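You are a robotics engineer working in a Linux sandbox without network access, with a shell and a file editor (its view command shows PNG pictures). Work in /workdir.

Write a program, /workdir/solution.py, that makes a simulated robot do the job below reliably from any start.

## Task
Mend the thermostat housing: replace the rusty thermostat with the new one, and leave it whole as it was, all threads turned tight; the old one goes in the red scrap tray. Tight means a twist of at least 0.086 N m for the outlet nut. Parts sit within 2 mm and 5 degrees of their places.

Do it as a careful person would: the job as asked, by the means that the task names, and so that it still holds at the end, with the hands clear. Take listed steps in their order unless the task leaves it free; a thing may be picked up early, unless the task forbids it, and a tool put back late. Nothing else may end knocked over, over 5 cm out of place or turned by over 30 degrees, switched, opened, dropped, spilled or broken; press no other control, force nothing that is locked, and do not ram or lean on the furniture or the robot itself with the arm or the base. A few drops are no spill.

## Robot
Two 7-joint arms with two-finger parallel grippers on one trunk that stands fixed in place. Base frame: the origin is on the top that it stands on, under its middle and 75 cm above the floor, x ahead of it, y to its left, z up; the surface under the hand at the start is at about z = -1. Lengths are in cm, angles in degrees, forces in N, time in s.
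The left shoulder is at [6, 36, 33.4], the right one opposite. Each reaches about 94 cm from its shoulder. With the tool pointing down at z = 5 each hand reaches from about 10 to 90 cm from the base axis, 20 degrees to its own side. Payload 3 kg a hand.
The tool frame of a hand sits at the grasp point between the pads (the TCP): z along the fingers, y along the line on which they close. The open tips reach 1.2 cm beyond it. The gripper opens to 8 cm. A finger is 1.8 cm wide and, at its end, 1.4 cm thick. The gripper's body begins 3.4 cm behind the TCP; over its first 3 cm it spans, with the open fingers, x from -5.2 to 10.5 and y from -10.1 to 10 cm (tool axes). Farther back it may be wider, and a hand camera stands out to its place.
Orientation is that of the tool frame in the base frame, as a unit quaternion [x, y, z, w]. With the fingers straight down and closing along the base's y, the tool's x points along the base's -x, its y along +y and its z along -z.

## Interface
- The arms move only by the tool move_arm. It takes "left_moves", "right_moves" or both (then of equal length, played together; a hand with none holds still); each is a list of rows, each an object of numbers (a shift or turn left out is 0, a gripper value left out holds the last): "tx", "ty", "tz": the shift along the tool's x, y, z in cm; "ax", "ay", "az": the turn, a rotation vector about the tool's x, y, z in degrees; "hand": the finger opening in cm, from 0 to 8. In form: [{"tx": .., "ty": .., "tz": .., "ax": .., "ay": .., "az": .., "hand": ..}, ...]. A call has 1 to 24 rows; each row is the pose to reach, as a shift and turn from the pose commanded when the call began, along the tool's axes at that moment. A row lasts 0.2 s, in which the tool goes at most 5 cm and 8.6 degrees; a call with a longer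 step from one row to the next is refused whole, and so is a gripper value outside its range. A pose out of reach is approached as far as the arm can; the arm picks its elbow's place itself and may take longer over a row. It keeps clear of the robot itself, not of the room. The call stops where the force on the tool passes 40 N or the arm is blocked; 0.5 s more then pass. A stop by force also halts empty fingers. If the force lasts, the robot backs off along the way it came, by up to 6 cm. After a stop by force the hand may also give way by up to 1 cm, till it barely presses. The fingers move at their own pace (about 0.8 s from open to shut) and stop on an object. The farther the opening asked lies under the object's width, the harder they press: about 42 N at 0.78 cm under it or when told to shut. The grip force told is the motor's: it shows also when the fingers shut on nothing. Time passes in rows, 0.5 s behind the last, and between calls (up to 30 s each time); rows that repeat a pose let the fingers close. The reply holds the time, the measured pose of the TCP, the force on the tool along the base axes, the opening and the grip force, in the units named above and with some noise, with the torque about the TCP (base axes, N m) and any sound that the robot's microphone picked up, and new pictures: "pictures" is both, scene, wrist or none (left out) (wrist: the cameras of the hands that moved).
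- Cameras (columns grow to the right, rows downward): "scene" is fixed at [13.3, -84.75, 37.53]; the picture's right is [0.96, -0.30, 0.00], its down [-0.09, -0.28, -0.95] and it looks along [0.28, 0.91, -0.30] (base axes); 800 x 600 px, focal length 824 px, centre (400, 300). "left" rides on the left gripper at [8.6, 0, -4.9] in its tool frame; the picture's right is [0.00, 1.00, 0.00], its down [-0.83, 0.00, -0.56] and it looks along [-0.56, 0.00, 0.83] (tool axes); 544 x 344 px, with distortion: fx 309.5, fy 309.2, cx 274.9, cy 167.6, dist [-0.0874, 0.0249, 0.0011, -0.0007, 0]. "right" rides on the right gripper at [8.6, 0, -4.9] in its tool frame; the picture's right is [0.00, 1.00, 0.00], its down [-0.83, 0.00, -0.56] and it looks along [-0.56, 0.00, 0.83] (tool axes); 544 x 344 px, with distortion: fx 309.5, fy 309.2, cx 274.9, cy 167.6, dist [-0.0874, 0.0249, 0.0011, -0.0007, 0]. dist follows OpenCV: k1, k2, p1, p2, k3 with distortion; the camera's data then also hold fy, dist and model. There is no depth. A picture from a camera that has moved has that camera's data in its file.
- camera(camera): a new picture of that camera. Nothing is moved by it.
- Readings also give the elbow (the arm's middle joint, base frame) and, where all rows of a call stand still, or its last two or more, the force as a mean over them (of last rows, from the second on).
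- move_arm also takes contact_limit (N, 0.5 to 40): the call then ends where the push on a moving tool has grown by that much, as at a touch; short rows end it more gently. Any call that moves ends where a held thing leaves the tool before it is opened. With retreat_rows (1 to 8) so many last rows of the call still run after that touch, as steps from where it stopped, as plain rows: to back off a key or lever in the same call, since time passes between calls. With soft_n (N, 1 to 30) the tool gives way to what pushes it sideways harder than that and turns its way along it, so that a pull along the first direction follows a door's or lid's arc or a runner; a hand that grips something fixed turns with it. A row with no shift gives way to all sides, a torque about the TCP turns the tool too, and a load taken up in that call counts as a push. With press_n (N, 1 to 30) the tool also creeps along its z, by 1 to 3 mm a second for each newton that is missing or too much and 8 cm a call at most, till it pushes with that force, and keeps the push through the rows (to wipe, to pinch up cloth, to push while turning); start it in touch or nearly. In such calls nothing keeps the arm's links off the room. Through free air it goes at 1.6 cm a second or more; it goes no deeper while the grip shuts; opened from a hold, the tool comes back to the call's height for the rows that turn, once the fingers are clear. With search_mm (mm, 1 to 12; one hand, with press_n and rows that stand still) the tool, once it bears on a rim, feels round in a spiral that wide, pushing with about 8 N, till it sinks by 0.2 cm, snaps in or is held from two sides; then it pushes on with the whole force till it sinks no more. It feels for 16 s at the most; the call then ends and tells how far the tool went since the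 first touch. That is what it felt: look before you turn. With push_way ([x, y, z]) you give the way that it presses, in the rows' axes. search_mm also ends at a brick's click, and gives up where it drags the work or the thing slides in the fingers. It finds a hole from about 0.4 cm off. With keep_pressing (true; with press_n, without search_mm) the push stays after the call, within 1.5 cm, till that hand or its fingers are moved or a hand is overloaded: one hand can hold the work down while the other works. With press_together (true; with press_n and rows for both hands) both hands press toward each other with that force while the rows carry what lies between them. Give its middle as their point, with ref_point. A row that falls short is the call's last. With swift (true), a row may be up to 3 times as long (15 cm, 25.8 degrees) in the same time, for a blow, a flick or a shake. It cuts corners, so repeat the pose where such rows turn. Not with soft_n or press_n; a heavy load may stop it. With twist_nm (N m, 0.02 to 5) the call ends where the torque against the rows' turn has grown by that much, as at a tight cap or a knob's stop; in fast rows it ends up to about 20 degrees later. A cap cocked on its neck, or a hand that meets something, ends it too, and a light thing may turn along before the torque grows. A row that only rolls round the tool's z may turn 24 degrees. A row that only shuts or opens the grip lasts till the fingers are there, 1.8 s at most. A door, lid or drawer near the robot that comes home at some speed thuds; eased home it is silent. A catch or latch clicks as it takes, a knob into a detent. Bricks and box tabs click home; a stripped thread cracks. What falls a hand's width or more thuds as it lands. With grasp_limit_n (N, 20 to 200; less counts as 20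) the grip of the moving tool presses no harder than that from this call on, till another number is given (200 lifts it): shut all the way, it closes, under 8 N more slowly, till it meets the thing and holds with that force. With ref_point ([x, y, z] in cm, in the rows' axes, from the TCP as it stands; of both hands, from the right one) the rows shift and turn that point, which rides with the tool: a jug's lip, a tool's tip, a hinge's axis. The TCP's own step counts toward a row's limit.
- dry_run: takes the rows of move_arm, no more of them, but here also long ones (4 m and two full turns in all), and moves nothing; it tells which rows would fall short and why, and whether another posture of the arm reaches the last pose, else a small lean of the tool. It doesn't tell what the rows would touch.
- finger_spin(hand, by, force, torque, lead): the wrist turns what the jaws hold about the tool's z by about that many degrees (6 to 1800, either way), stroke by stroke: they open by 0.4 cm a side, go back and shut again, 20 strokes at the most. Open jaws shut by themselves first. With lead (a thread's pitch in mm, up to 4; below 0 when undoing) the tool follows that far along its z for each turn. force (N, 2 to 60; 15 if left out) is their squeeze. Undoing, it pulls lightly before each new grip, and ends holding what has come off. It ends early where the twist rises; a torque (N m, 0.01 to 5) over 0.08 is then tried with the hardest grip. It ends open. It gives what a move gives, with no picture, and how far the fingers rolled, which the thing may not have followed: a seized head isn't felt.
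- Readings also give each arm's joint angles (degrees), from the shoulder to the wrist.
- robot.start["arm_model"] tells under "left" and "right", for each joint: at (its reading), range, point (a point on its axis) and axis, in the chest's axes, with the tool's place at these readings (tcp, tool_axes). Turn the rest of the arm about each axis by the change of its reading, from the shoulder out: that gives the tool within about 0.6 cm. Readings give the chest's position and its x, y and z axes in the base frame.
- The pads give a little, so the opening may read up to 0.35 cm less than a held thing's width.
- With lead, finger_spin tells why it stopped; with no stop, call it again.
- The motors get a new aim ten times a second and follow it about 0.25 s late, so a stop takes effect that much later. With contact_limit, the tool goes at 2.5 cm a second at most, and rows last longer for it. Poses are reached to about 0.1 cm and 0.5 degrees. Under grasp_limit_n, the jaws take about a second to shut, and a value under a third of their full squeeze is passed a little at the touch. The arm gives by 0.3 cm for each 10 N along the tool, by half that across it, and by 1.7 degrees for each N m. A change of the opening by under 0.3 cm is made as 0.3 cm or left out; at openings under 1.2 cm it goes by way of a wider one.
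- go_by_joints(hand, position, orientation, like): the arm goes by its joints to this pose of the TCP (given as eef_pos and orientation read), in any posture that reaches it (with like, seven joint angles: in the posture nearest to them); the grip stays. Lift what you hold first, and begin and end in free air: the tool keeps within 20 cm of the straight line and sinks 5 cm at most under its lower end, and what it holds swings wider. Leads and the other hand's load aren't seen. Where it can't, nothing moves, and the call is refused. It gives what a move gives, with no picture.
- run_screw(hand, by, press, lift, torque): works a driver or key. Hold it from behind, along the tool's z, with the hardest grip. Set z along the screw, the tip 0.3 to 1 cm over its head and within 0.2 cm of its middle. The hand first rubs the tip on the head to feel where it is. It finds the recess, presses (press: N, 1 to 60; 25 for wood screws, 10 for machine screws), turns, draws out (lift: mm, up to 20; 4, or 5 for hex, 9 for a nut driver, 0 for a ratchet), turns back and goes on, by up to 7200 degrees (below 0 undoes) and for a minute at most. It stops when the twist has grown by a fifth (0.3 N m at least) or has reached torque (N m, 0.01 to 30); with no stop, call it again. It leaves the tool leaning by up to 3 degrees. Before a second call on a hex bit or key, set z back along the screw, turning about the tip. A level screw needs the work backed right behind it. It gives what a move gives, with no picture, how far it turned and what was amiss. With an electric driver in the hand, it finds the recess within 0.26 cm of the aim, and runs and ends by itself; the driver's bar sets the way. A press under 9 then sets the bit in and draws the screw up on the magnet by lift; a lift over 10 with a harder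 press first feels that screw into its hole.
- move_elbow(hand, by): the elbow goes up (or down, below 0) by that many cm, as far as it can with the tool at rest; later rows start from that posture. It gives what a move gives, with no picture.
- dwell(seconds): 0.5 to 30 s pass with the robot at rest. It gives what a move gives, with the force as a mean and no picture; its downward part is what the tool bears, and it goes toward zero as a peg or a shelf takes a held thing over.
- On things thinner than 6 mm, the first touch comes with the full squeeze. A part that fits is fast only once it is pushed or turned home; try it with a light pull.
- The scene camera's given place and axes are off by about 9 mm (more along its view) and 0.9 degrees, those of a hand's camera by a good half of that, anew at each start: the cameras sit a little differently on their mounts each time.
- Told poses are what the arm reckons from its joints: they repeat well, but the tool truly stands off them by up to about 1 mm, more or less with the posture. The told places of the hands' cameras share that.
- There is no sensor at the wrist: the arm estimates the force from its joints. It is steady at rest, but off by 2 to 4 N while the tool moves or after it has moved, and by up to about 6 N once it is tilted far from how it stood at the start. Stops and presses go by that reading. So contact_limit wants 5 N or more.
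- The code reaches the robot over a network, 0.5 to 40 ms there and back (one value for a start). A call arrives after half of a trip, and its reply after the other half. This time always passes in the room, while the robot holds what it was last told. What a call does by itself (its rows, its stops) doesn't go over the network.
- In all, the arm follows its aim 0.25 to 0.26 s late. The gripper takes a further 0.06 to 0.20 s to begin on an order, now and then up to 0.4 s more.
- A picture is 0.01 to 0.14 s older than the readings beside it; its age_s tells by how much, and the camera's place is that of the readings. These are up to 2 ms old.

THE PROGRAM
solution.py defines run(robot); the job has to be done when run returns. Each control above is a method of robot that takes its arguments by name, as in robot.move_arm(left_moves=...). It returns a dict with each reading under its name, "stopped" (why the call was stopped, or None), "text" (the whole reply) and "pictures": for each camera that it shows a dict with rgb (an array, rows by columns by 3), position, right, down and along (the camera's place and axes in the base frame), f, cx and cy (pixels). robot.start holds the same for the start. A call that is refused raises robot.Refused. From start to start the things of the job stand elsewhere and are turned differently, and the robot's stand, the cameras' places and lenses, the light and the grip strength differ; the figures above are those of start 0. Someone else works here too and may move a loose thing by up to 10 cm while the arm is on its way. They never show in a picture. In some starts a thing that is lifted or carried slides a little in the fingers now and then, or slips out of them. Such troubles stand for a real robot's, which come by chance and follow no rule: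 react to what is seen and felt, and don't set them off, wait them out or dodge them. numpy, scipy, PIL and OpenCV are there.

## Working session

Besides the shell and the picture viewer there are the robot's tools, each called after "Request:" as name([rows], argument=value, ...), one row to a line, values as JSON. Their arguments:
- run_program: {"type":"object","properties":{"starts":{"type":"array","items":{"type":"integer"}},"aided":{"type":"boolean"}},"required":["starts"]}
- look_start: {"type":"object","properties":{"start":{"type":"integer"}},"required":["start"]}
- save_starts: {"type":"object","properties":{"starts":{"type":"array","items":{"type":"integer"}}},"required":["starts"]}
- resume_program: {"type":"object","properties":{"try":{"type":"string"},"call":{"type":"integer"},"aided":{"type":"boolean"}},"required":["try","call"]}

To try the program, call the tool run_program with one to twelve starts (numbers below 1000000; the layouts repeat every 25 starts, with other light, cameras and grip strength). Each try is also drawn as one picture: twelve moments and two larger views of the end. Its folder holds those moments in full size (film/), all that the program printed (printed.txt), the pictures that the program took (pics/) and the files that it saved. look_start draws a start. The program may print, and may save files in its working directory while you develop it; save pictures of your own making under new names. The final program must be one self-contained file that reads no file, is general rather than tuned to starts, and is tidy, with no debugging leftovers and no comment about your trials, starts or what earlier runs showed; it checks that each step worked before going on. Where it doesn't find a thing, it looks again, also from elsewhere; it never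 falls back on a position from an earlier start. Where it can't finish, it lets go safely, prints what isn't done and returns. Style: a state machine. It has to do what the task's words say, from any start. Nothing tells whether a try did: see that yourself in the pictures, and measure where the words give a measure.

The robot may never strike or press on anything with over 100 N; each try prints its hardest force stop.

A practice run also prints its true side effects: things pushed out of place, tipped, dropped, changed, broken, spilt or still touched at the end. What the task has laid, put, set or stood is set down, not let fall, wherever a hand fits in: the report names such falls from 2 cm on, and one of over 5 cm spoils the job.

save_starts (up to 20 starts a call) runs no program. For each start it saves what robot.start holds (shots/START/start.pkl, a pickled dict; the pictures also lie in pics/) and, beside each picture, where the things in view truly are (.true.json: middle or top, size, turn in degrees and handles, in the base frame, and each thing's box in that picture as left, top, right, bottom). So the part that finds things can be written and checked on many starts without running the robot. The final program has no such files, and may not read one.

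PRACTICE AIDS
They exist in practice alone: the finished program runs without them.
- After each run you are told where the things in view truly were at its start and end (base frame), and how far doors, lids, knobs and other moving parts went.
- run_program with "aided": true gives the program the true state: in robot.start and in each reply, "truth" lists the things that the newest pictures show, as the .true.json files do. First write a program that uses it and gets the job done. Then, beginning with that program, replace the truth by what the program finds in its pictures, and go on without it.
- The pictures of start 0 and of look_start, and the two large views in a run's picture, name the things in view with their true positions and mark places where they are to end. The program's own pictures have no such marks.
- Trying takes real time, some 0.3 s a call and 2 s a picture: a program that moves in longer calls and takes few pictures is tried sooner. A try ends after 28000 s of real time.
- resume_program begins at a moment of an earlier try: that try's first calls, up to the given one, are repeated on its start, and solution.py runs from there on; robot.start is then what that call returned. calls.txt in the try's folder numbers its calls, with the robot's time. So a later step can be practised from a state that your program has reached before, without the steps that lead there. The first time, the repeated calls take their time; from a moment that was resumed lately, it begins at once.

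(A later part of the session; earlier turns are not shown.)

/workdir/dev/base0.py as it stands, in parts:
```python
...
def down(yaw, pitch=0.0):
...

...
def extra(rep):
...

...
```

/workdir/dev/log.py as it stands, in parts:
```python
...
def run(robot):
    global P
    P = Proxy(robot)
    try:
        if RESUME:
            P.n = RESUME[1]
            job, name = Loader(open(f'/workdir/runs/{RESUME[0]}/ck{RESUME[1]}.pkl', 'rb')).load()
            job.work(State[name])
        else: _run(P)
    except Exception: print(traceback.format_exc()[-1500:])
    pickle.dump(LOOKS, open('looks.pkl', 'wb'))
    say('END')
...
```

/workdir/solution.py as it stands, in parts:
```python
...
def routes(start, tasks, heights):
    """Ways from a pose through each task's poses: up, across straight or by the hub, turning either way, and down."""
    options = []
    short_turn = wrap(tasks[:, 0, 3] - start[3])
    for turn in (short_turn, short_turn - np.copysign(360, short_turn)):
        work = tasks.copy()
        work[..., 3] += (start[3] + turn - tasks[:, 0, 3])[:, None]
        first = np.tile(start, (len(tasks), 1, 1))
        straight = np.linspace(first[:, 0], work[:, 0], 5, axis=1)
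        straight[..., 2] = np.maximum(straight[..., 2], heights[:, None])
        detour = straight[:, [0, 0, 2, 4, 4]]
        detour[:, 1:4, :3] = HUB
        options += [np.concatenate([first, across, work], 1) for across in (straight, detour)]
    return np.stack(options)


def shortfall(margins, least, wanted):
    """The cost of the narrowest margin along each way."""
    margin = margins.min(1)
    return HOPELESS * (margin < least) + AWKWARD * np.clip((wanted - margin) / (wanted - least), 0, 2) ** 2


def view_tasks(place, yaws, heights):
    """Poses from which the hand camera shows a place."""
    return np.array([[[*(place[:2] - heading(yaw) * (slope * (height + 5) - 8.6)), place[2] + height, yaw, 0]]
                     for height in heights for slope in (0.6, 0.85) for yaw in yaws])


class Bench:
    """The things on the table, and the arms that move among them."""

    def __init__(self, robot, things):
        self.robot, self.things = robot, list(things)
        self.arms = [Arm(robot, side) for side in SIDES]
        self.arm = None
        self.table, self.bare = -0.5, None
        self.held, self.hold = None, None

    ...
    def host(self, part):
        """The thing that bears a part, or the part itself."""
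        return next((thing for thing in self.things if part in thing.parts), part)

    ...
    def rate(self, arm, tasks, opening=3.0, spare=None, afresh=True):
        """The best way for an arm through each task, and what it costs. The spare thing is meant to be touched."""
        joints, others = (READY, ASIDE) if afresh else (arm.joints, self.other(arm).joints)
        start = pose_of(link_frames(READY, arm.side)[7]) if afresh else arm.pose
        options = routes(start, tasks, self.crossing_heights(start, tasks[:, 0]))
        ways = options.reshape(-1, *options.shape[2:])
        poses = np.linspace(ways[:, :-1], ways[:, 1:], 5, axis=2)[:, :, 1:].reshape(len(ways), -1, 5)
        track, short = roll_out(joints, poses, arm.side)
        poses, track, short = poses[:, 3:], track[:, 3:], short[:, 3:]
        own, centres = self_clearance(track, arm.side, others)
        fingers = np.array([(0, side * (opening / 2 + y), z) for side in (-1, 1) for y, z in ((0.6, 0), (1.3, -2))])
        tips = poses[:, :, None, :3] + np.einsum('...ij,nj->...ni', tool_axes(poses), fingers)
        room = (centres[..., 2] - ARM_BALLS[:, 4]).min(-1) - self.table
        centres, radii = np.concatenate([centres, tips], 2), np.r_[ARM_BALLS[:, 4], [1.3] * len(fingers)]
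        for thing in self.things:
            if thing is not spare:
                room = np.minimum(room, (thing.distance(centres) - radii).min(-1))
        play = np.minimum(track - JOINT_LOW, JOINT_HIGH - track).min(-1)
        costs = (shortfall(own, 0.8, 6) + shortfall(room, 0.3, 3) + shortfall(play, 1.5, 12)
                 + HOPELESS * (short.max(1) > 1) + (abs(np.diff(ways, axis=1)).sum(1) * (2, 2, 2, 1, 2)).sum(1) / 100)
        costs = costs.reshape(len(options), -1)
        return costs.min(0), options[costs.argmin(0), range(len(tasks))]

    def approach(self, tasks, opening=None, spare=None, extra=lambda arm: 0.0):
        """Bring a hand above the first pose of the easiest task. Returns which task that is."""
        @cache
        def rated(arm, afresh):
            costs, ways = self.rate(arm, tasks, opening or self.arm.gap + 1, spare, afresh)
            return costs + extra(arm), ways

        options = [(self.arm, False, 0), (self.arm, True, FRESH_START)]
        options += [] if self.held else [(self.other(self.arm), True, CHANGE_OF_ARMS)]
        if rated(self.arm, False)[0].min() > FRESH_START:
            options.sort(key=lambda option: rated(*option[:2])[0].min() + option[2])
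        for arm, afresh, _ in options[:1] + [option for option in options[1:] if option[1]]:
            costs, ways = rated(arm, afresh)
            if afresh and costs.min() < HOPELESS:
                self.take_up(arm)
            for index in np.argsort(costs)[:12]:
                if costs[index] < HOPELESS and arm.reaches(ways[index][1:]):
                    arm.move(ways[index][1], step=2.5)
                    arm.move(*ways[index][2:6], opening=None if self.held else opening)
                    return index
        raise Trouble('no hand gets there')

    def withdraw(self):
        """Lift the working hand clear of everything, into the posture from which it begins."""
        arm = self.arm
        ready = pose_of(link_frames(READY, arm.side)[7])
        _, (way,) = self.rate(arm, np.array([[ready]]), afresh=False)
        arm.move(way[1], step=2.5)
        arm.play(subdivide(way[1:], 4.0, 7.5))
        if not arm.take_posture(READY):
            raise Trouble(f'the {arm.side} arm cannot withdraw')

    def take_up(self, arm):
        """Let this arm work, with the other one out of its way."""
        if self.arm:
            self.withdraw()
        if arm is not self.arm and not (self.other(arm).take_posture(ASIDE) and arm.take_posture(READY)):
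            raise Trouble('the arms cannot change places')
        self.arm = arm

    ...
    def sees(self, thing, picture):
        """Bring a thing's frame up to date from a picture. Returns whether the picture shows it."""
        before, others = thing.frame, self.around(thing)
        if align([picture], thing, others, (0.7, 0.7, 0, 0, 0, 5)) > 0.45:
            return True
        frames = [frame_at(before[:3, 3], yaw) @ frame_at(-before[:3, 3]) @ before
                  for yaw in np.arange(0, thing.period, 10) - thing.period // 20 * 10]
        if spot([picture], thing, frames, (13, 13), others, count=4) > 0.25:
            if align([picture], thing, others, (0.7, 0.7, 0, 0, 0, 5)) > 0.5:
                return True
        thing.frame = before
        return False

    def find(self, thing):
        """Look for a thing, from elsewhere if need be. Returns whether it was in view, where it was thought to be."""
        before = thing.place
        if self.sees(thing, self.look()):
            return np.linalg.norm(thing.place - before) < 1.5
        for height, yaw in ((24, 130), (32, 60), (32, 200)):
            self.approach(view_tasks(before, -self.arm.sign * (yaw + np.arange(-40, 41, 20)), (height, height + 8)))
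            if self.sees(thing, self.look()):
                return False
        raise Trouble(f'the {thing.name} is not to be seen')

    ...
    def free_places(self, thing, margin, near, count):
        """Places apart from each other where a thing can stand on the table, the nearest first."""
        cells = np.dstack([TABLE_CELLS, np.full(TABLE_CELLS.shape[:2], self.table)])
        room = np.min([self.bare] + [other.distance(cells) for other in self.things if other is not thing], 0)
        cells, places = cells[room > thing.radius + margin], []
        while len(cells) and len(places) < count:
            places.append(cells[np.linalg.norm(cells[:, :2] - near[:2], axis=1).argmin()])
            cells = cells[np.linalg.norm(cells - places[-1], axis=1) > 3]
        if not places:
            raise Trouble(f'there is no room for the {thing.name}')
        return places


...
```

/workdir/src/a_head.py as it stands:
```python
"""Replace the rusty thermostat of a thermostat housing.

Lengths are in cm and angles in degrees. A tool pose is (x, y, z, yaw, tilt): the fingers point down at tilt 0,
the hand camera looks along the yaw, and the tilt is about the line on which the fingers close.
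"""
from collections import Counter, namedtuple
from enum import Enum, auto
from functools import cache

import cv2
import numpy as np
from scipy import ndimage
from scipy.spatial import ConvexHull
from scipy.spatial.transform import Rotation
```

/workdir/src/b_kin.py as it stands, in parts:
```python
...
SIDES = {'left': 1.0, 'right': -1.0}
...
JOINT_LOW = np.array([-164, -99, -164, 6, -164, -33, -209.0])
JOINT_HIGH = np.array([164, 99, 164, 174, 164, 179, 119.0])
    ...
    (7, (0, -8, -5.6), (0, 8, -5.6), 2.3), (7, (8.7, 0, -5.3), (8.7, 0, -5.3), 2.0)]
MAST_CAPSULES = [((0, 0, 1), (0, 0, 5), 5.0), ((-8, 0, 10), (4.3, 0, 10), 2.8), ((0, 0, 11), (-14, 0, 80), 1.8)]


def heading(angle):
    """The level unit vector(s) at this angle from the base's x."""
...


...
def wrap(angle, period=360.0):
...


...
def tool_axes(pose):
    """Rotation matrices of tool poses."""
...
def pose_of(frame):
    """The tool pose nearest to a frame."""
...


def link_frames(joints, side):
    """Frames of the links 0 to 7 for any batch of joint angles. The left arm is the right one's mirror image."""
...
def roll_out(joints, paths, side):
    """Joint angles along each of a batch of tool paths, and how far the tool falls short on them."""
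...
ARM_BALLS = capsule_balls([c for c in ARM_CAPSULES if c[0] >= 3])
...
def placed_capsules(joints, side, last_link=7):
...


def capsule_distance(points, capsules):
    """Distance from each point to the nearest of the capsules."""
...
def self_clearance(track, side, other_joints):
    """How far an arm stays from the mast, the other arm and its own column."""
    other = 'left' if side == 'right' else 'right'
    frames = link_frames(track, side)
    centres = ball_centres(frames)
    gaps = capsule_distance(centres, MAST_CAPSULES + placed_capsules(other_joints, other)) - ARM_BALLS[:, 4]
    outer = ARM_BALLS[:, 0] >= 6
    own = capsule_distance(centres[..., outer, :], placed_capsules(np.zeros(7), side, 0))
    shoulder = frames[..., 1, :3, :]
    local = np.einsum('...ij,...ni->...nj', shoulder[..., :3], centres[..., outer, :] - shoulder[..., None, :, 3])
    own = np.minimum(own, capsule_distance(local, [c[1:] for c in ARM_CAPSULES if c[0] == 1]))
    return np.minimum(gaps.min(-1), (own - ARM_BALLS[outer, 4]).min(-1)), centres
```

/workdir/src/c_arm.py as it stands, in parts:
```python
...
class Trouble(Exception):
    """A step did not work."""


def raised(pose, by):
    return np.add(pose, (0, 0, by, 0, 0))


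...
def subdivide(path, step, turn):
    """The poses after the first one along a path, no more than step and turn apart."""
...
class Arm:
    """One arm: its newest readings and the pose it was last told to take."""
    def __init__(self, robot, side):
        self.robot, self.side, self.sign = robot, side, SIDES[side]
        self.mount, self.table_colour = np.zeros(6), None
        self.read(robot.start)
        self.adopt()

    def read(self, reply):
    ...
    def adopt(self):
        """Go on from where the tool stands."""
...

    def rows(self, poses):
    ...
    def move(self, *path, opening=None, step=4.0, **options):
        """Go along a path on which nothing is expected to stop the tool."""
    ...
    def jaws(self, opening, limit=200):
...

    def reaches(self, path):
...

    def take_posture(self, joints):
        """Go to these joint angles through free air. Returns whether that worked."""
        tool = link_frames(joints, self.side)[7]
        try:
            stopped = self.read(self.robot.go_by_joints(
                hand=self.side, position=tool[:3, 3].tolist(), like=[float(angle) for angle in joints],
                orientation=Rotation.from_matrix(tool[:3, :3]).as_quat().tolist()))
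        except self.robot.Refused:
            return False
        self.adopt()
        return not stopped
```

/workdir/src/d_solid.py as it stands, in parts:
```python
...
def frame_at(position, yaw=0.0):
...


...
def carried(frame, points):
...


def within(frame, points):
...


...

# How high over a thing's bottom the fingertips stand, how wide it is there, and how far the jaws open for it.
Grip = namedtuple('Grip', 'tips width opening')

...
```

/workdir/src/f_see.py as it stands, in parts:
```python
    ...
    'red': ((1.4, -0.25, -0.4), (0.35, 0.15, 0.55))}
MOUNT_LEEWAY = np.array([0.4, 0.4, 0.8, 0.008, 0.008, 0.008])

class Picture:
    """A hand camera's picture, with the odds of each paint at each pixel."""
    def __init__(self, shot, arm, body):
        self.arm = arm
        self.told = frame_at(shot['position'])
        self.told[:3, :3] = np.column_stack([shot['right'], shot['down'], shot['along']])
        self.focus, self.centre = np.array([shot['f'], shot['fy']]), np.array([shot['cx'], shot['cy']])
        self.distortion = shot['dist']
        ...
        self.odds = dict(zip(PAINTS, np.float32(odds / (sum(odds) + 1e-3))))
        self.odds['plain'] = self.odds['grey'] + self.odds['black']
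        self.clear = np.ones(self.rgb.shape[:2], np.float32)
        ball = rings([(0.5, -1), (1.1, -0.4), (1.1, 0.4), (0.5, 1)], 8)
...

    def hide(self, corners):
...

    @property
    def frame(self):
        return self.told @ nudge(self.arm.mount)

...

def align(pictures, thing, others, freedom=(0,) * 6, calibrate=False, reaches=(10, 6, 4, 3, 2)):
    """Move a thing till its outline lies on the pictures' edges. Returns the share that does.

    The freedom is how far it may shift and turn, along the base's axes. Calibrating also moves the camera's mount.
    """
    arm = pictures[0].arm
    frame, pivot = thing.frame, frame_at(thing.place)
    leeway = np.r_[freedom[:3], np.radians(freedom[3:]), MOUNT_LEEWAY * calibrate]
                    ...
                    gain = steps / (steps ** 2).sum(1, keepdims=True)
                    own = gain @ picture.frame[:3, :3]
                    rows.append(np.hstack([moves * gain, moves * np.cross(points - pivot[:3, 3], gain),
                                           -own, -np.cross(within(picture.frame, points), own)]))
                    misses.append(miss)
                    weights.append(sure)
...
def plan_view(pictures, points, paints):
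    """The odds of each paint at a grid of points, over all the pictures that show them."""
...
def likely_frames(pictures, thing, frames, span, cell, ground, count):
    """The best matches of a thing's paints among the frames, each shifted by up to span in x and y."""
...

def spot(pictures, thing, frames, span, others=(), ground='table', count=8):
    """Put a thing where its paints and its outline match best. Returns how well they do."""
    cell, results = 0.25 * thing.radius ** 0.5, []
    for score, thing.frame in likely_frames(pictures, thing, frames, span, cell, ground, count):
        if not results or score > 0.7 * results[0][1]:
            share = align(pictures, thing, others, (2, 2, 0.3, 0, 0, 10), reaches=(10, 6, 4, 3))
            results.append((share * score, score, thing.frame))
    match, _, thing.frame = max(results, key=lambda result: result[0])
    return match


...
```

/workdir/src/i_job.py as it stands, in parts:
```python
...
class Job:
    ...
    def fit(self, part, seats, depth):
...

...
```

```bash
cd /workdir && cp -r src /tmp/src_021 && python - <<'E'
import re
def sub(f,a,b,n=1):
    s=open(f).read(); assert s.count(a)>=1,(f,a); open(f,'w').write(s.replace(a,b) if n==0 else s.replace(a,b,n))
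sub('src/a_head.py','from enum import','from contextlib import suppress\nfrom enum import')
# clearance
sub('src/b_kin.py',"""    gaps = capsule_distance(centres, MAST_CAPSULES + placed_capsules(other_joints, other)) - ARM_BALLS[:, 4]
""","""    gaps = np.minimum(capsule_distance(centres, MAST_CAPSULES),
                      capsule_distance(centres, placed_capsules(other_joints, other)) - ARMS_APART) - ARM_BALLS[:, 4]
""")
sub('src/b_kin.py',"""(-14, 0, 80), 1.8)]
""","""(-14, 0, 80), 1.8)]
ARMS_APART = 1.2
""")
# arm
sub('src/c_arm.py','''    """A step did not work."""
''','''    """A step did not work."""


class OutOfReach(Trouble):
    """No hand gets to where a step needs it."""
''')
sub('src/c_arm.py',"self.mount, self.table_colour = np.zeros(6), None","self.mount, self.calibrated, self.table_colour = np.zeros(6), False, None")
sub('src/d_solid.py',"""# How high over a thing's bottom the fingertips stand, how wide it is there, and how far the jaws open for it.
Grip = namedtuple('Grip', 'tips width opening')""","""# How high over a thing's bottom the fingertips stand, how wide it is there, how far the jaws open, and the yaws that fit.
Grip = namedtuple('Grip', 'tips width opening yaws', defaults=[range(0, 360, 20)])""")
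# seeing
sub('src/f_see.py',"""        self.odds['plain'] = self.odds['grey'] + self.odds['black']
""","""        for mix, shares in MIXES.items():
            self.odds[mix] = sum(share * self.odds[paint] for paint, share in shares.items())
""")
sub('src/f_see.py',"""MOUNT_LEEWAY =""","""MIXES = {'plain': {'grey': 1, 'black': 1}, 'rubber': {'grey': 0.5, 'black': 1}, 'brown': {'rust': 1, 'brass': 1}}
MOUNT_LEEWAY =""")
sub('src/f_see.py',"def align(pictures, thing, others, freedom=(0,) * 6, calibrate=False, reaches=(10, 6, 4, 3, 2)):","def align(pictures, thing, others, freedom, yaw=0.0, calibrate=False, reaches=(10, 6, 4, 3, 2)):")
sub('src/f_see.py',"    The freedom is how far it may shift and turn, along the base's axes. Calibrating also moves the camera's mount.","    The freedom is how far it may shift and turn, along level axes at the yaw. Calibrating also moves the camera.")
sub('src/f_see.py',"frame, pivot = thing.frame, frame_at(thing.place)","frame, pivot = thing.frame, frame_at(thing.place, yaw)")
sub('src/f_see.py',"""                    own = gain @ picture.frame[:3, :3]
                    rows.append(np.hstack([moves * gain, moves * np.cross(points - pivot[:3, 3], gain),
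                                           -own, -np.cross(within(picture.frame, points), own)]))
""","""                    rows.append(np.hstack([moves * levers(pivot, points, gain), -levers(picture.frame, points, gain)]))
""")
sub('src/f_see.py',"""def align(""",'''def levers(frame, points, ways):
    """How far the points go along their ways for each shift and turn of a frame that carries them."""
    ways = ways @ frame[:3, :3]
    return np.hstack([ways, np.cross(within(frame, points), ways)])


def align(''')
sub('src/f_see.py','''def spot(pictures, thing, frames, span, others=(), ground='table', count=8):
    """Put a thing where its paints and its outline match best. Returns how well they do."""
    cell, results = 0.25 * thing.radius ** 0.5, []
    for score, thing.frame in likely_frames(pictures, thing, frames, span, cell, ground, count):
        if not results or score > 0.7 * results[0][1]:
            share = align(pictures, thing, others, (2, 2, 0.3, 0, 0, 10), reaches=(10, 6, 4, 3))
            results.append((share * score, score, thing.frame))
    match, _, thing.frame = max(results, key=lambda result: result[0])
    return match
''','''def spot(pictures, thing, frames, span, others, count, rise=0.0):
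    """Put a thing where its paints and its outline match best, but not on one of its kind. Returns how well they do."""
    cell, results = 0.25 * thing.radius ** 0.5, []
    for score, thing.frame in likely_frames(pictures, thing, frames, span, cell, 'table', count):
        if not results or score > 0.7 * results[0][1]:
            share = align(pictures, thing, others, (2, 2, rise, 0, 0, 10), reaches=(10, 6, 4, 3))
            if not any(other.name == thing.name and np.linalg.norm(other.place - thing.place) < 1 for other in others):
                results.append((share * score, score, thing.frame))
    match, _, thing.frame = max(results, key=lambda result: result[0], default=(0, 0, frames[0]))
    return match
''')
E
cat > src/g_bench.py <<'E'


# ---------------------------------------------------------------- getting about and finding things

# Joint angles from where an arm begins its work to where it waits; it swings folded up, clear of the walls.
SWING = np.array([[60, -22, 0, 135, 0, 67, 0], [20, -35, 0, 150, 0, 65, 0],
                  [-80, -35, 0, 150, 0, 65, 0], [-90, 0, 0, 110, 0, 70, 0.0]])
READY, ASIDE = SWING[0], SWING[-1]
HUB = np.array([26.0, 0.0, 24.0])
FARTHEST_X = 56.0
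TABLE_CELLS = np.stack(np.meshgrid(np.arange(0.0, FARTHEST_X), np.arange(-60.0, 61), indexing='ij'), -1)
# What a way costs: beginning it afresh, changing arms for it, a way that is hard to go, and one that cannot be gone.
FRESH_START, CHANGE_OF_ARMS, AWKWARD, HOPELESS = 5.0, 15.0, 20.0, 100.0


def routes(start, tasks, heights):
    """Ways from a pose through each task's poses: up, across straight or by the hub, turning either way, and down."""
    options = []
    short_turn = wrap(tasks[:, 0, 3] - start[3])
    for turn in (short_turn, short_turn - np.copysign(360, short_turn)):
        work = tasks.copy()
        work[..., 3] += (start[3] + turn - tasks[:, 0, 3])[:, None]
        first = np.tile(start, (len(tasks), 1, 1))
        straight = np.linspace(first[:, 0], work[:, 0], 5, axis=1)
        straight[..., 2] = np.maximum(straight[..., 2], heights[:, None])
        detour = straight[:, [0, 0, 2, 4, 4]]
        detour[:, 1:4, :3] = HUB
        options += [np.concatenate([first, across, work], 1) for across in (straight, detour)]
    return np.stack(options)


def shortfall(margins, least, wanted):
    """The cost of the narrowest margin along each way."""
    margin = margins.min(1)
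    return HOPELESS * (margin < least) + AWKWARD * np.clip((wanted - margin) / (wanted - least), 0, 2) ** 2


def view_tasks(place, yaws, heights):
    """Poses from which the hand camera shows a place."""
    return np.array([[[*(place[:2] - heading(yaw) * (slope * (height + 5) - 8.6)), place[2] + height, yaw, 0]]
                     for height in heights for slope in (0.6, 0.85) for yaw in yaws])


class Bench:
    """The things on the table, and the arms that move among them."""

    def __init__(self, robot, things):
        self.robot, self.things = robot, list(things)
        self.arms = [Arm(robot, side) for side in SIDES]
        self.arm = None
        self.table, self.bare = -0.5, None
        self.held, self.hold = None, None

    def other(self, arm):
        return self.arms[1 - self.arms.index(arm)]

    def host(self, part):
        """The thing that bears a part, or the part itself."""
        return next((thing for thing in self.things if part in thing.parts), part)

    def frame(self, part):
        host = self.host(part)
        return part.frame if host is part else host.frame @ host.parts[part]

    def around(self, thing):
        return [other for other in [*self.things, self.held] if other not in (thing, None)]

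    def crossing_heights(self, start, ends):
        """How high the tool has to go so that its load and its body pass over what stands near each straight way."""
        hang, width = 2.5, 9.0
        if self.held:
            load = carried(self.arm.frame @ self.hold, self.held.corners) - self.arm.position
            hang, width = 1.0 - load[:, 2].min(), np.linalg.norm(load[:, :2], axis=1).max() + 3.5
        ways = np.linspace(start[:3], ends[:, :3], 24) * (1, 1, 0) + (0, 0, self.table + 2)
        heights = np.full(len(ends), self.table + hang + 0.5)
        for thing in self.things:
            if thing.top < HUB[2]:
                distance = thing.distance(ways).min(0)
                heights = np.maximum(heights, thing.top + np.select([distance < width, distance < 15], [hang, 0], -99))
        return heights

    def rate(self, arm, tasks, opening=3.0, spare=None, afresh=True):
        """The best way for an arm through each task, and what it costs. The spare thing is meant to be touched."""
        joints, others = (READY, ASIDE) if afresh else (arm.joints, self.other(arm).joints)
        start = pose_of(link_frames(READY, arm.side)[7]) if afresh else arm.pose
        options = routes(start, tasks, self.crossing_heights(start, tasks[:, 0]))
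        ways = options.reshape(-1, *options.shape[2:])
        poses = np.linspace(ways[:, :-1], ways[:, 1:], 5, axis=2)[:, :, 1:].reshape(len(ways), -1, 5)
        track, short = roll_out(joints, poses, arm.side)
        poses, track, short = poses[:, 3:], track[:, 3:], short[:, 3:]
        own, centres = self_clearance(track, arm.side, others)
        fingers = np.array([(0, side * (opening / 2 + y), z) for side in (-1, 1) for y, z in ((0.6, -0.4), (1.3, -2))])
        tips = poses[:, :, None, :3] + np.einsum('...ij,nj->...ni', tool_axes(poses), fingers)
        room = (np.minimum(centres[..., 2] - self.table, FARTHEST_X - centres[..., 0]) - ARM_BALLS[:, 4]).min(-1)
        centres, radii = np.concatenate([centres, tips], 2), np.r_[ARM_BALLS[:, 4], [1.3] * len(fingers)]
        for thing in self.things:
            if thing is not spare:
                room = np.minimum(room, (thing.distance(centres) - radii).min(-1))
        play = np.minimum(track - JOINT_LOW, JOINT_HIGH - track).min(-1)
        costs = (shortfall(own, 0.5, 6) + shortfall(room, 0.3, 3) + shortfall(play, 1.5, 12)
                 + HOPELESS * (short.max(1) > 1) + (abs(np.diff(ways, axis=1)).sum(1) * (2, 2, 2, 1, 2)).sum(1) / 100)
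        if self.held:
            costs += (ways[:, :, 2].max(1) - ways[:, -1, 2]) / 2
        costs = costs.reshape(len(options), -1)
        return costs.min(0), options[costs.argmin(0), range(len(tasks))]

    def approach(self, tasks, opening=None, spare=None, extra=lambda arm: 0.0):
        """Bring a hand above the first pose of the easiest task. Returns which task that is."""
        @cache
        def rated(arm, afresh):
            costs, ways = self.rate(arm, np.array(tasks), opening or self.arm.gap + 1, spare, afresh)
            return costs + extra(arm), ways

        options = [(self.arm, False, 0), (self.arm, True, FRESH_START)]
        options += [] if self.held else [(self.other(self.arm), True, CHANGE_OF_ARMS)]
        if rated(self.arm, False)[0].min() > FRESH_START:
            options.sort(key=lambda option: rated(*option[:2])[0].min() + option[2])
        for arm, afresh, _ in options[:1] + [option for option in options[1:] if option[1]]:
            costs, ways = rated(arm, afresh)
            if afresh and costs.min() < HOPELESS:
                self.take_up(arm)
            for index in np.argsort(costs)[:24]:
                if costs[index] < HOPELESS and arm.reaches(ways[index][1:]):
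                    arm.move(ways[index][1], step=2.5)
                    arm.move(*ways[index][2:6], opening=None if self.held else opening, step=2.0 if self.held else 4.0)
                    return index
        raise OutOfReach('no hand gets there')

    def withdraw(self):
        """Lift the working hand clear of everything, into the posture from which it begins."""
        arm = self.arm
        ready = pose_of(link_frames(READY, arm.side)[7])
        _, (way,) = self.rate(arm, np.array([[ready]]), afresh=False)
        arm.move(way[1], step=2.5)
        arm.play(subdivide(way[1:], 4.0, 7.5))
        arm.take_posture(READY)

    def take_up(self, arm):
        """Let this arm work, with the other one out of its way."""
        if self.arm:
            self.withdraw()
        if arm is not self.arm:
            for joints in SWING[1:]:
                self.other(arm).take_posture(joints)
            for joints in SWING[-2::-1] if self.arm else [READY]:
                arm.take_posture(joints)
        self.arm = arm

    def look(self, arm=None):
        arm = arm or self.arm
        other = self.other(arm)
        body = MAST_CAPSULES + placed_capsules(arm.joints, arm.side, 3) + placed_capsules(other.joints, other.side)
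        picture = Picture(self.robot.camera(camera=arm.side)['pictures'][arm.side], arm, body)
        if self.held:
            self.held.frame = arm.frame @ self.hold
            picture.hide_thing(self.held)
        return picture

    def sees(self, thing, picture):
        """Bring a thing's frame up to date from a picture. Returns whether the picture shows it."""
        before, others = thing.frame, self.around(thing)
        if align([picture], thing, others, (0.7, 0.7, 0, 0, 0, 5)) > 0.45:
            return True
        frames = [frame_at(before[:3, 3], yaw) @ frame_at(-before[:3, 3]) @ before
                  for yaw in np.arange(0, thing.period, 10) - thing.period // 20 * 10]
        if spot([picture], thing, frames, (18, 18), others, count=8) > 0.25:
            if align([picture], thing, others, (0.7, 0.7, 0, 0, 0, 5)) > 0.5:
                return True
        thing.frame = before
        return False

    def find(self, thing):
        """Look for a thing, from elsewhere if need be. Returns whether it was in view, where it was thought to be."""
        before, place = thing.frame, thing.place
        if self.sees(thing, self.look()):
            return np.linalg.norm(thing.place - place) < 1.5
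        elsewhere = sorted(((x, y, place[2]) for x in (12, 30) for y in (-40, -20, 0, 20, 40)),
                           key=lambda guess: np.linalg.norm(guess - place))
        for guess, yaw in [(place, 130), (place, 60), (place, 200), *product(elsewhere, (70, 180))]:
            thing.frame = frame_at(guess - place) @ before
            with suppress(OutOfReach):
                self.approach(view_tasks(thing.place, -self.arm.sign * (yaw + np.arange(-40, 41, 20)), (22, 32)))
                if self.sees(thing, self.look()):
                    return False
        thing.frame = before
        raise Trouble(f'the {thing.name} is not to be seen')

    def calibrate(self, thing):
        """Measure the camera's mount from views all round a thing; the first camera also measures the table's height."""
        arm, pictures, places = self.arm, [], []
        for yaw, opening in ((50, 7.0), (130, 4.0), (210, 1.5)):
            yaws = -arm.sign * (yaw + np.arange(-30, 31, 15))
            tasks = view_tasks(thing.place + (0, 0, 4), yaws, (10, 14, 20, 28))
            with suppress(OutOfReach):
                self.approach(tasks, opening, thing, lambda other: tasks[:, 0, 2] - 13 + HOPELESS * (other is not arm))
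                arm.jaws(opening)
                picture = self.look()
                if self.sees(thing, picture):
                    pictures.append(picture)
                    places.append(thing.place)
        if len(places) < 2 or np.ptp(places, axis=0).max() > 1.5:
            self.find(thing)
            raise Trouble(f'the {thing.name} was not seen in one place from two sides')
        freedom = 1, 1, not self.other(arm).calibrated, 0, 0, 5
        if align(pictures, thing, self.around(thing), freedom, calibrate=True, reaches=(10, 6, 4, 3, 2, 2)) < 0.45:
            raise Trouble(f'the views of the {thing.name} do not agree')
        arm.calibrated = True

    def set_table(self, height):
        """All the things stand on a table of this height."""
        self.table = height
        for thing in self.things:
            thing.frame = frame_at((*thing.place[:2], height), thing.yaw)

    def cells(self):
        return np.dstack([TABLE_CELLS, np.full(TABLE_CELLS.shape[:2], self.table)])

    def map_table(self, pictures):
        """Note which cells are bare table top, but for the parts that stand on it."""
        bare = [plan_view([picture], self.cells(), ['table'])[0] > 0.5 for picture in pictures]
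        parts = [thing.distance(self.cells()) < 1.5 for thing in self.things if thing.grip]
        self.bare = ndimage.binary_closing(np.any(bare + parts, 0))

    def free_places(self, thing, margin, near, count):
        """Places apart from each other where a thing can stand on the table, the nearest first."""
        cells = self.cells()
        room = np.min([ndimage.distance_transform_edt(self.bare)]
                      + [other.distance(cells) for other in self.things if other is not thing], 0)
        cells, places = cells[room > thing.radius + margin], []
        while len(cells) and len(places) < count:
            places.append(cells[np.linalg.norm(cells[:, :2] - near[:2], axis=1).argmin()])
            cells = cells[np.linalg.norm(cells - places[-1], axis=1) > 3]
        if not places:
            raise Trouble(f'there is no room for the {thing.name}')
        return places
E
python - <<'E'
def sub(f,a,b,n=1):
    s=open(f).read(); assert s.count(a)>=1,(f,a); open(f,'w').write(s.replace(a,b) if n==0 else s.replace(a,b,n))
import os; os.chdir('/workdir')
sub('src/a_head.py','from functools import cache\n','from functools import cache\nfrom itertools import product\n')
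sub('src/f_see.py','''    @property
    def frame(self):''','''    def hide_thing(self, thing):
        for solid in thing.solids:
            self.hide(carried(thing.frame, solid.corners))

    @property
    def frame(self):''')
s=open('src/c_arm.py').read()
i=s.index('    def take_posture')
open('src/c_arm.py','w').write(s[:i]+'''    def take_posture(self, joints):
        """Go to these joint angles through free air."""
        tool = link_frames(joints, self.side)[7]
        stopped = self.read(self.robot.go_by_joints(
            hand=self.side, position=tool[:3, 3].tolist(), like=[float(angle) for angle in joints],
            orientation=Rotation.from_matrix(tool[:3, :3]).as_quat().tolist()))
        self.adopt()
        if stopped:
            raise Trouble(f'the {self.side} arm stopped: {stopped}')
''')
E
cat dev/e10.py dev/e11.py dev/e12.py dev/e13.py | cut -c1-200
```

```text
def run(robot):
    L = Arm(robot, 'left'); n = np.array([18.47, -2.06])
    nut = lambda: (min(true(L.reply, 'outlet nut'), key=lambda t: np.linalg.norm(t[:2] - n[:2])), true(L.reply, 'thermostat housing')[0])
    p = np.array([*n, 7.78, -24, 0]); L.move(p); snap(L, 'tight')
    done = False
    for k in range(9):
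        L.jaws(1.1); q = raised(p, -0.45); L.move(q, step=0.15); show(L, 'pressed')
        for i in range(1, 7):
            L.play([turned(q, -10 * i)]); print(k, i, L.measured(), L.force, L.twist, *nut(), L.reply['text'].count('sound'))
            if nut()[1][3] < -88: done = True; break
        if done: break
        L.play([turned(p, -60), turned(p, -60), turned(p, -40), turned(p, -20), p], [1.1, 1.85, 1.85, 1.85, 1.85])
    snap(L, 'tight')
    for j in range(8):
        L.play([turned(L.pose, -1)]); print('pressed', L.measured(), L.force, L.twist, *nut())
    L.move(raised(L.pose, 0.45), step=0.15)
    for j in range(10):
        L.play([turned(L.pose, -1)]); print('free', L.measured(), L.force, L.twist, *nut())
    L.move(raised(L.pose, -1.0), step=0.15)
    for j in range(12):
        L.play([turned(L.pose, -3)]); show(L, 'hard'); print('     ', *nut())
    L.move(raised(L.pose, 1.0), step=0.15); L.jaws(1.85)
    for j in range(10):
        L.play([turned(L.pose, 1)]); print('open', L.measured(), L.force, L.twist, *nut())
def run(robot):
    L = Arm(robot, 'left'); z0 = -1.0; R = Arm(robot, 'right')
    H = lambda: true(L.reply, 'thermostat housing')[0]
    def centre():
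        hs = H()
        return hs[:2] + (turn_z(hs[3] + 86) @ [0.6, 0.47, 0])[:2], hs[3]
    def brief(tag, *a): print(tag, L.measured(), L.force, L.gap, *a)
    L.move([22, -12, 12, -70, 0]); snap(L, 'open')
    c = np.array([21.36, -6.17])
    L.move([*c, 10, -114, 0], opening=3.6)
    L.feel([*c, 5.9, -114, 0], step=0.4); L.jaws(0)
    L.move(raised(L.pose, 7.0), step=0.7)
    L.move([18.5, 8, 13, -90, 0]); L.move([18.5, 8, 5, -90, 0])
    L.feel([18.5, 8, 3.3, -90, 0], step=0.1); L.jaws(5)
    L.move(raised(L.pose, 8))
    L.move([*c, 12, -160, 0], [22.6, -26.7, 12, -160, 0], [22.6, -26.7, 6, -160, 0], opening=3.6)
    L.feel([22.6, -26.7, 3.7, -160, 0], step=0.4); L.jaws(0); brief('new')
    L.move([22.6, -26.7, 13, -160, 0], [*c, 13, -114, 0]); snap(L, 'heldnew')
    for d in ((0, 0), (0.05, 0), (-0.05, 0), (0, 0.07), (0, -0.07), (-0.12, 0), (0, 0.15), (0.2, 0)):
        L.move(np.array([*(c + d), 7.2, -114, 0]), step=1)
        L.feel([*(c + d), 5.0, -114, 0], step=0.15); brief(d, true(L.reply, 'new thermostat'), H())
        if d != (0.2, 0): L.move(raised(L.pose, 1.2))
    L.jaws(2.8); brief('released', true(L.reply, 'new thermostat'), H()); snap(L, 'released')
    L.move([*c, 5.9, -114, 0]); L.jaws(0); L.jaws(2.8); brief('again', true(L.reply, 'new thermostat'), H())
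    L.move([*c, 13, -114, 0], [33, -30, 13, -90, 0], [33, -30, 8, -90, 0], opening=5)
    L.feel([33, -30, 3.8, -90, 0], step=0.5); L.jaws(0); brief('outlet')
    L.move([33, -30, 13, -90, 0]); p = np.array([21.24, -6.21, 12.6, -115.8, 0]); L.move(p); snap(L, 'heldoutlet')
    for d in ((0, 0, 0), (0.07, 0, 0), (-0.07, 0, 0), (0, 0.12, 0), (0, -0.12, 0), (0, 0, 1.5), (0, 0, -1.5), (0.2, 0, 0), (0, 0, 0)):
        q = p + [d[0], d[1], 0, d[2], 0]; L.move(q)
        L.feel(raised(q, -4.3), step=0.25); brief(d, true(L.reply, 'water outlet'), H())
        L.move(q, step=1)
    L.feel(raised(q, -4.3), step=0.25); L.jaws(5)
    L.move(raised(L.pose, 4), [27.05, -20, 13, -105, 0], [27.05, -20, 3, -105, 0]); L.jaws(2.4)
    L.feel([27.05, -20, 0.55, -105, 0]); L.jaws(0); brief('nut')
    L.move([27.05, -20, 12.5, -105, 0])
    c, hy = centre()
    n = c + 5 * heading(hy + 90 + 120)
    L.move([*n, 12.5, -24, 0]); L.settle(np.array([*n, 9.4, -24, 0])); snap(L, 'heldnut')
    nut = lambda: (min(true(L.reply, 'outlet nut'), key=lambda t: np.linalg.norm(t[:2] - n[:2])), H())
    for d in ((0, 0), (0.07, 0), (-0.07, 0), (0, 0.12), (0, -0.12), (0.18, 0), (-0.18, 0), (0, 0.27), (0, -0.4), (0.15, 0)):
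        L.move([*(n + d), 9.2, -24, 0]); L.feel([*(n + d), 7.9, -24, 0], step=0.1, limit=6); brief(d, *nut())
        if d != (0.15, 0): L.move(raised(L.pose, 1))
    L.play([turned(L.pose, -20), turned(L.pose, -40), turned(L.pose, -60)]); brief('turned', *nut())
    L.jaws(1.85); brief('open', *nut()); L.move(turned(L.pose, 60), turn=20); snap(L, 'screw')
    strokes(L, 6, -1); brief('screwed', *nut())
def run(robot):
    L, R = Arm(robot, 'left'), Arm(robot, 'right')
    for a in (L, R): a.move([*a.pose[:2], 40, *a.pose[3:]])
    R.take_posture([-80, 5, 0, 105, 0, 70, 0]); L.take_posture([60, -22, 0, 135, 0, 67, 0])
    rng = np.random.default_rng(0)
    np.set_printoptions(precision=2)
    for y in (-24, -140):
        p = np.array([20, -2, 16, y, 0.]); L.move(p); print('arrive', L.measured() - p)
        for k in range(3): L.read(robot.dwell(seconds=0.5)); print(' dwell', L.measured() - p)
        for k in range(10):
            m = L.measured(); d = np.array([*rng.normal(0, 0.06, 2), 0, 0, 0]); L.move(L.pose + d); print('  small', d[:2], L.measured() - m, L.measured() - L.pose)
        for dz in (-0.5, -0.5, 1, -0.5, -0.5, -3, 3, -3):
            m = L.measured(); L.feel(raised(L.pose, dz), step=abs(dz) / 5); print('  z', dz, L.measured() - m, L.measured() - L.pose)
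    print(L.reply['left_eef_pos'], L.reply['left_orientation'])
    pic = robot.camera(camera='left')['pictures']['left']; print({k: v for k, v in pic.items() if k != 'rgb'})
def run(robot):
    L, R = Arm(robot, 'left'), Arm(robot, 'right')
    for a in (L, R):
        a.move([*a.pose[:2], 42, *a.pose[3:]], [36, 30 * a.sign, 42, 0, 0])
    for a in (L, R):
        for y in (0, 60, 120, 180):
            a.move([36, 30 * a.sign, 42, -a.sign * y, 0], turn=22); snap(a, 'survey')
        a.move([36, 30 * a.sign, 42, -a.sign * 60, 0], turn=22)
    print(R.take_posture([-90, 0, 0, 110, 0, 70, 0]), L.take_posture([60, -22, 0, 135, 0, 67, 0])); snap(L, 'ready')
    robot.camera(camera='scene')
    rng = np.random.default_rng(int(abs(robot.start['left_eef_pos'][0]) * 100)); out = []
    t0 = time.time()
    for k in range(70):
        g = np.array([rng.uniform(-2, 30), rng.uniform(-48, 48), 3, rng.uniform(-230, 40), rng.choice([0, 0, 0, 20, -20, 40, -40])])
        path = [L.pose, [30, 0, 25, *g[3:]], raised(g, 9), g]
        poses = np.concatenate([np.linspace(a, b, n + 1)[1:] for a, b, n in zip(path[:-1], path[1:], (4, 14, 6))])
        try: text = robot.dry_run(left_moves=L.rows(poses))['text']
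        except robot.Refused as e: text = 'refused ' + str(e)
        out.append((poses, text, L.joints, R.joints))
    print(time.time() - t0)
    pickle.dump(out, open('probes.pkl', 'wb'))
```

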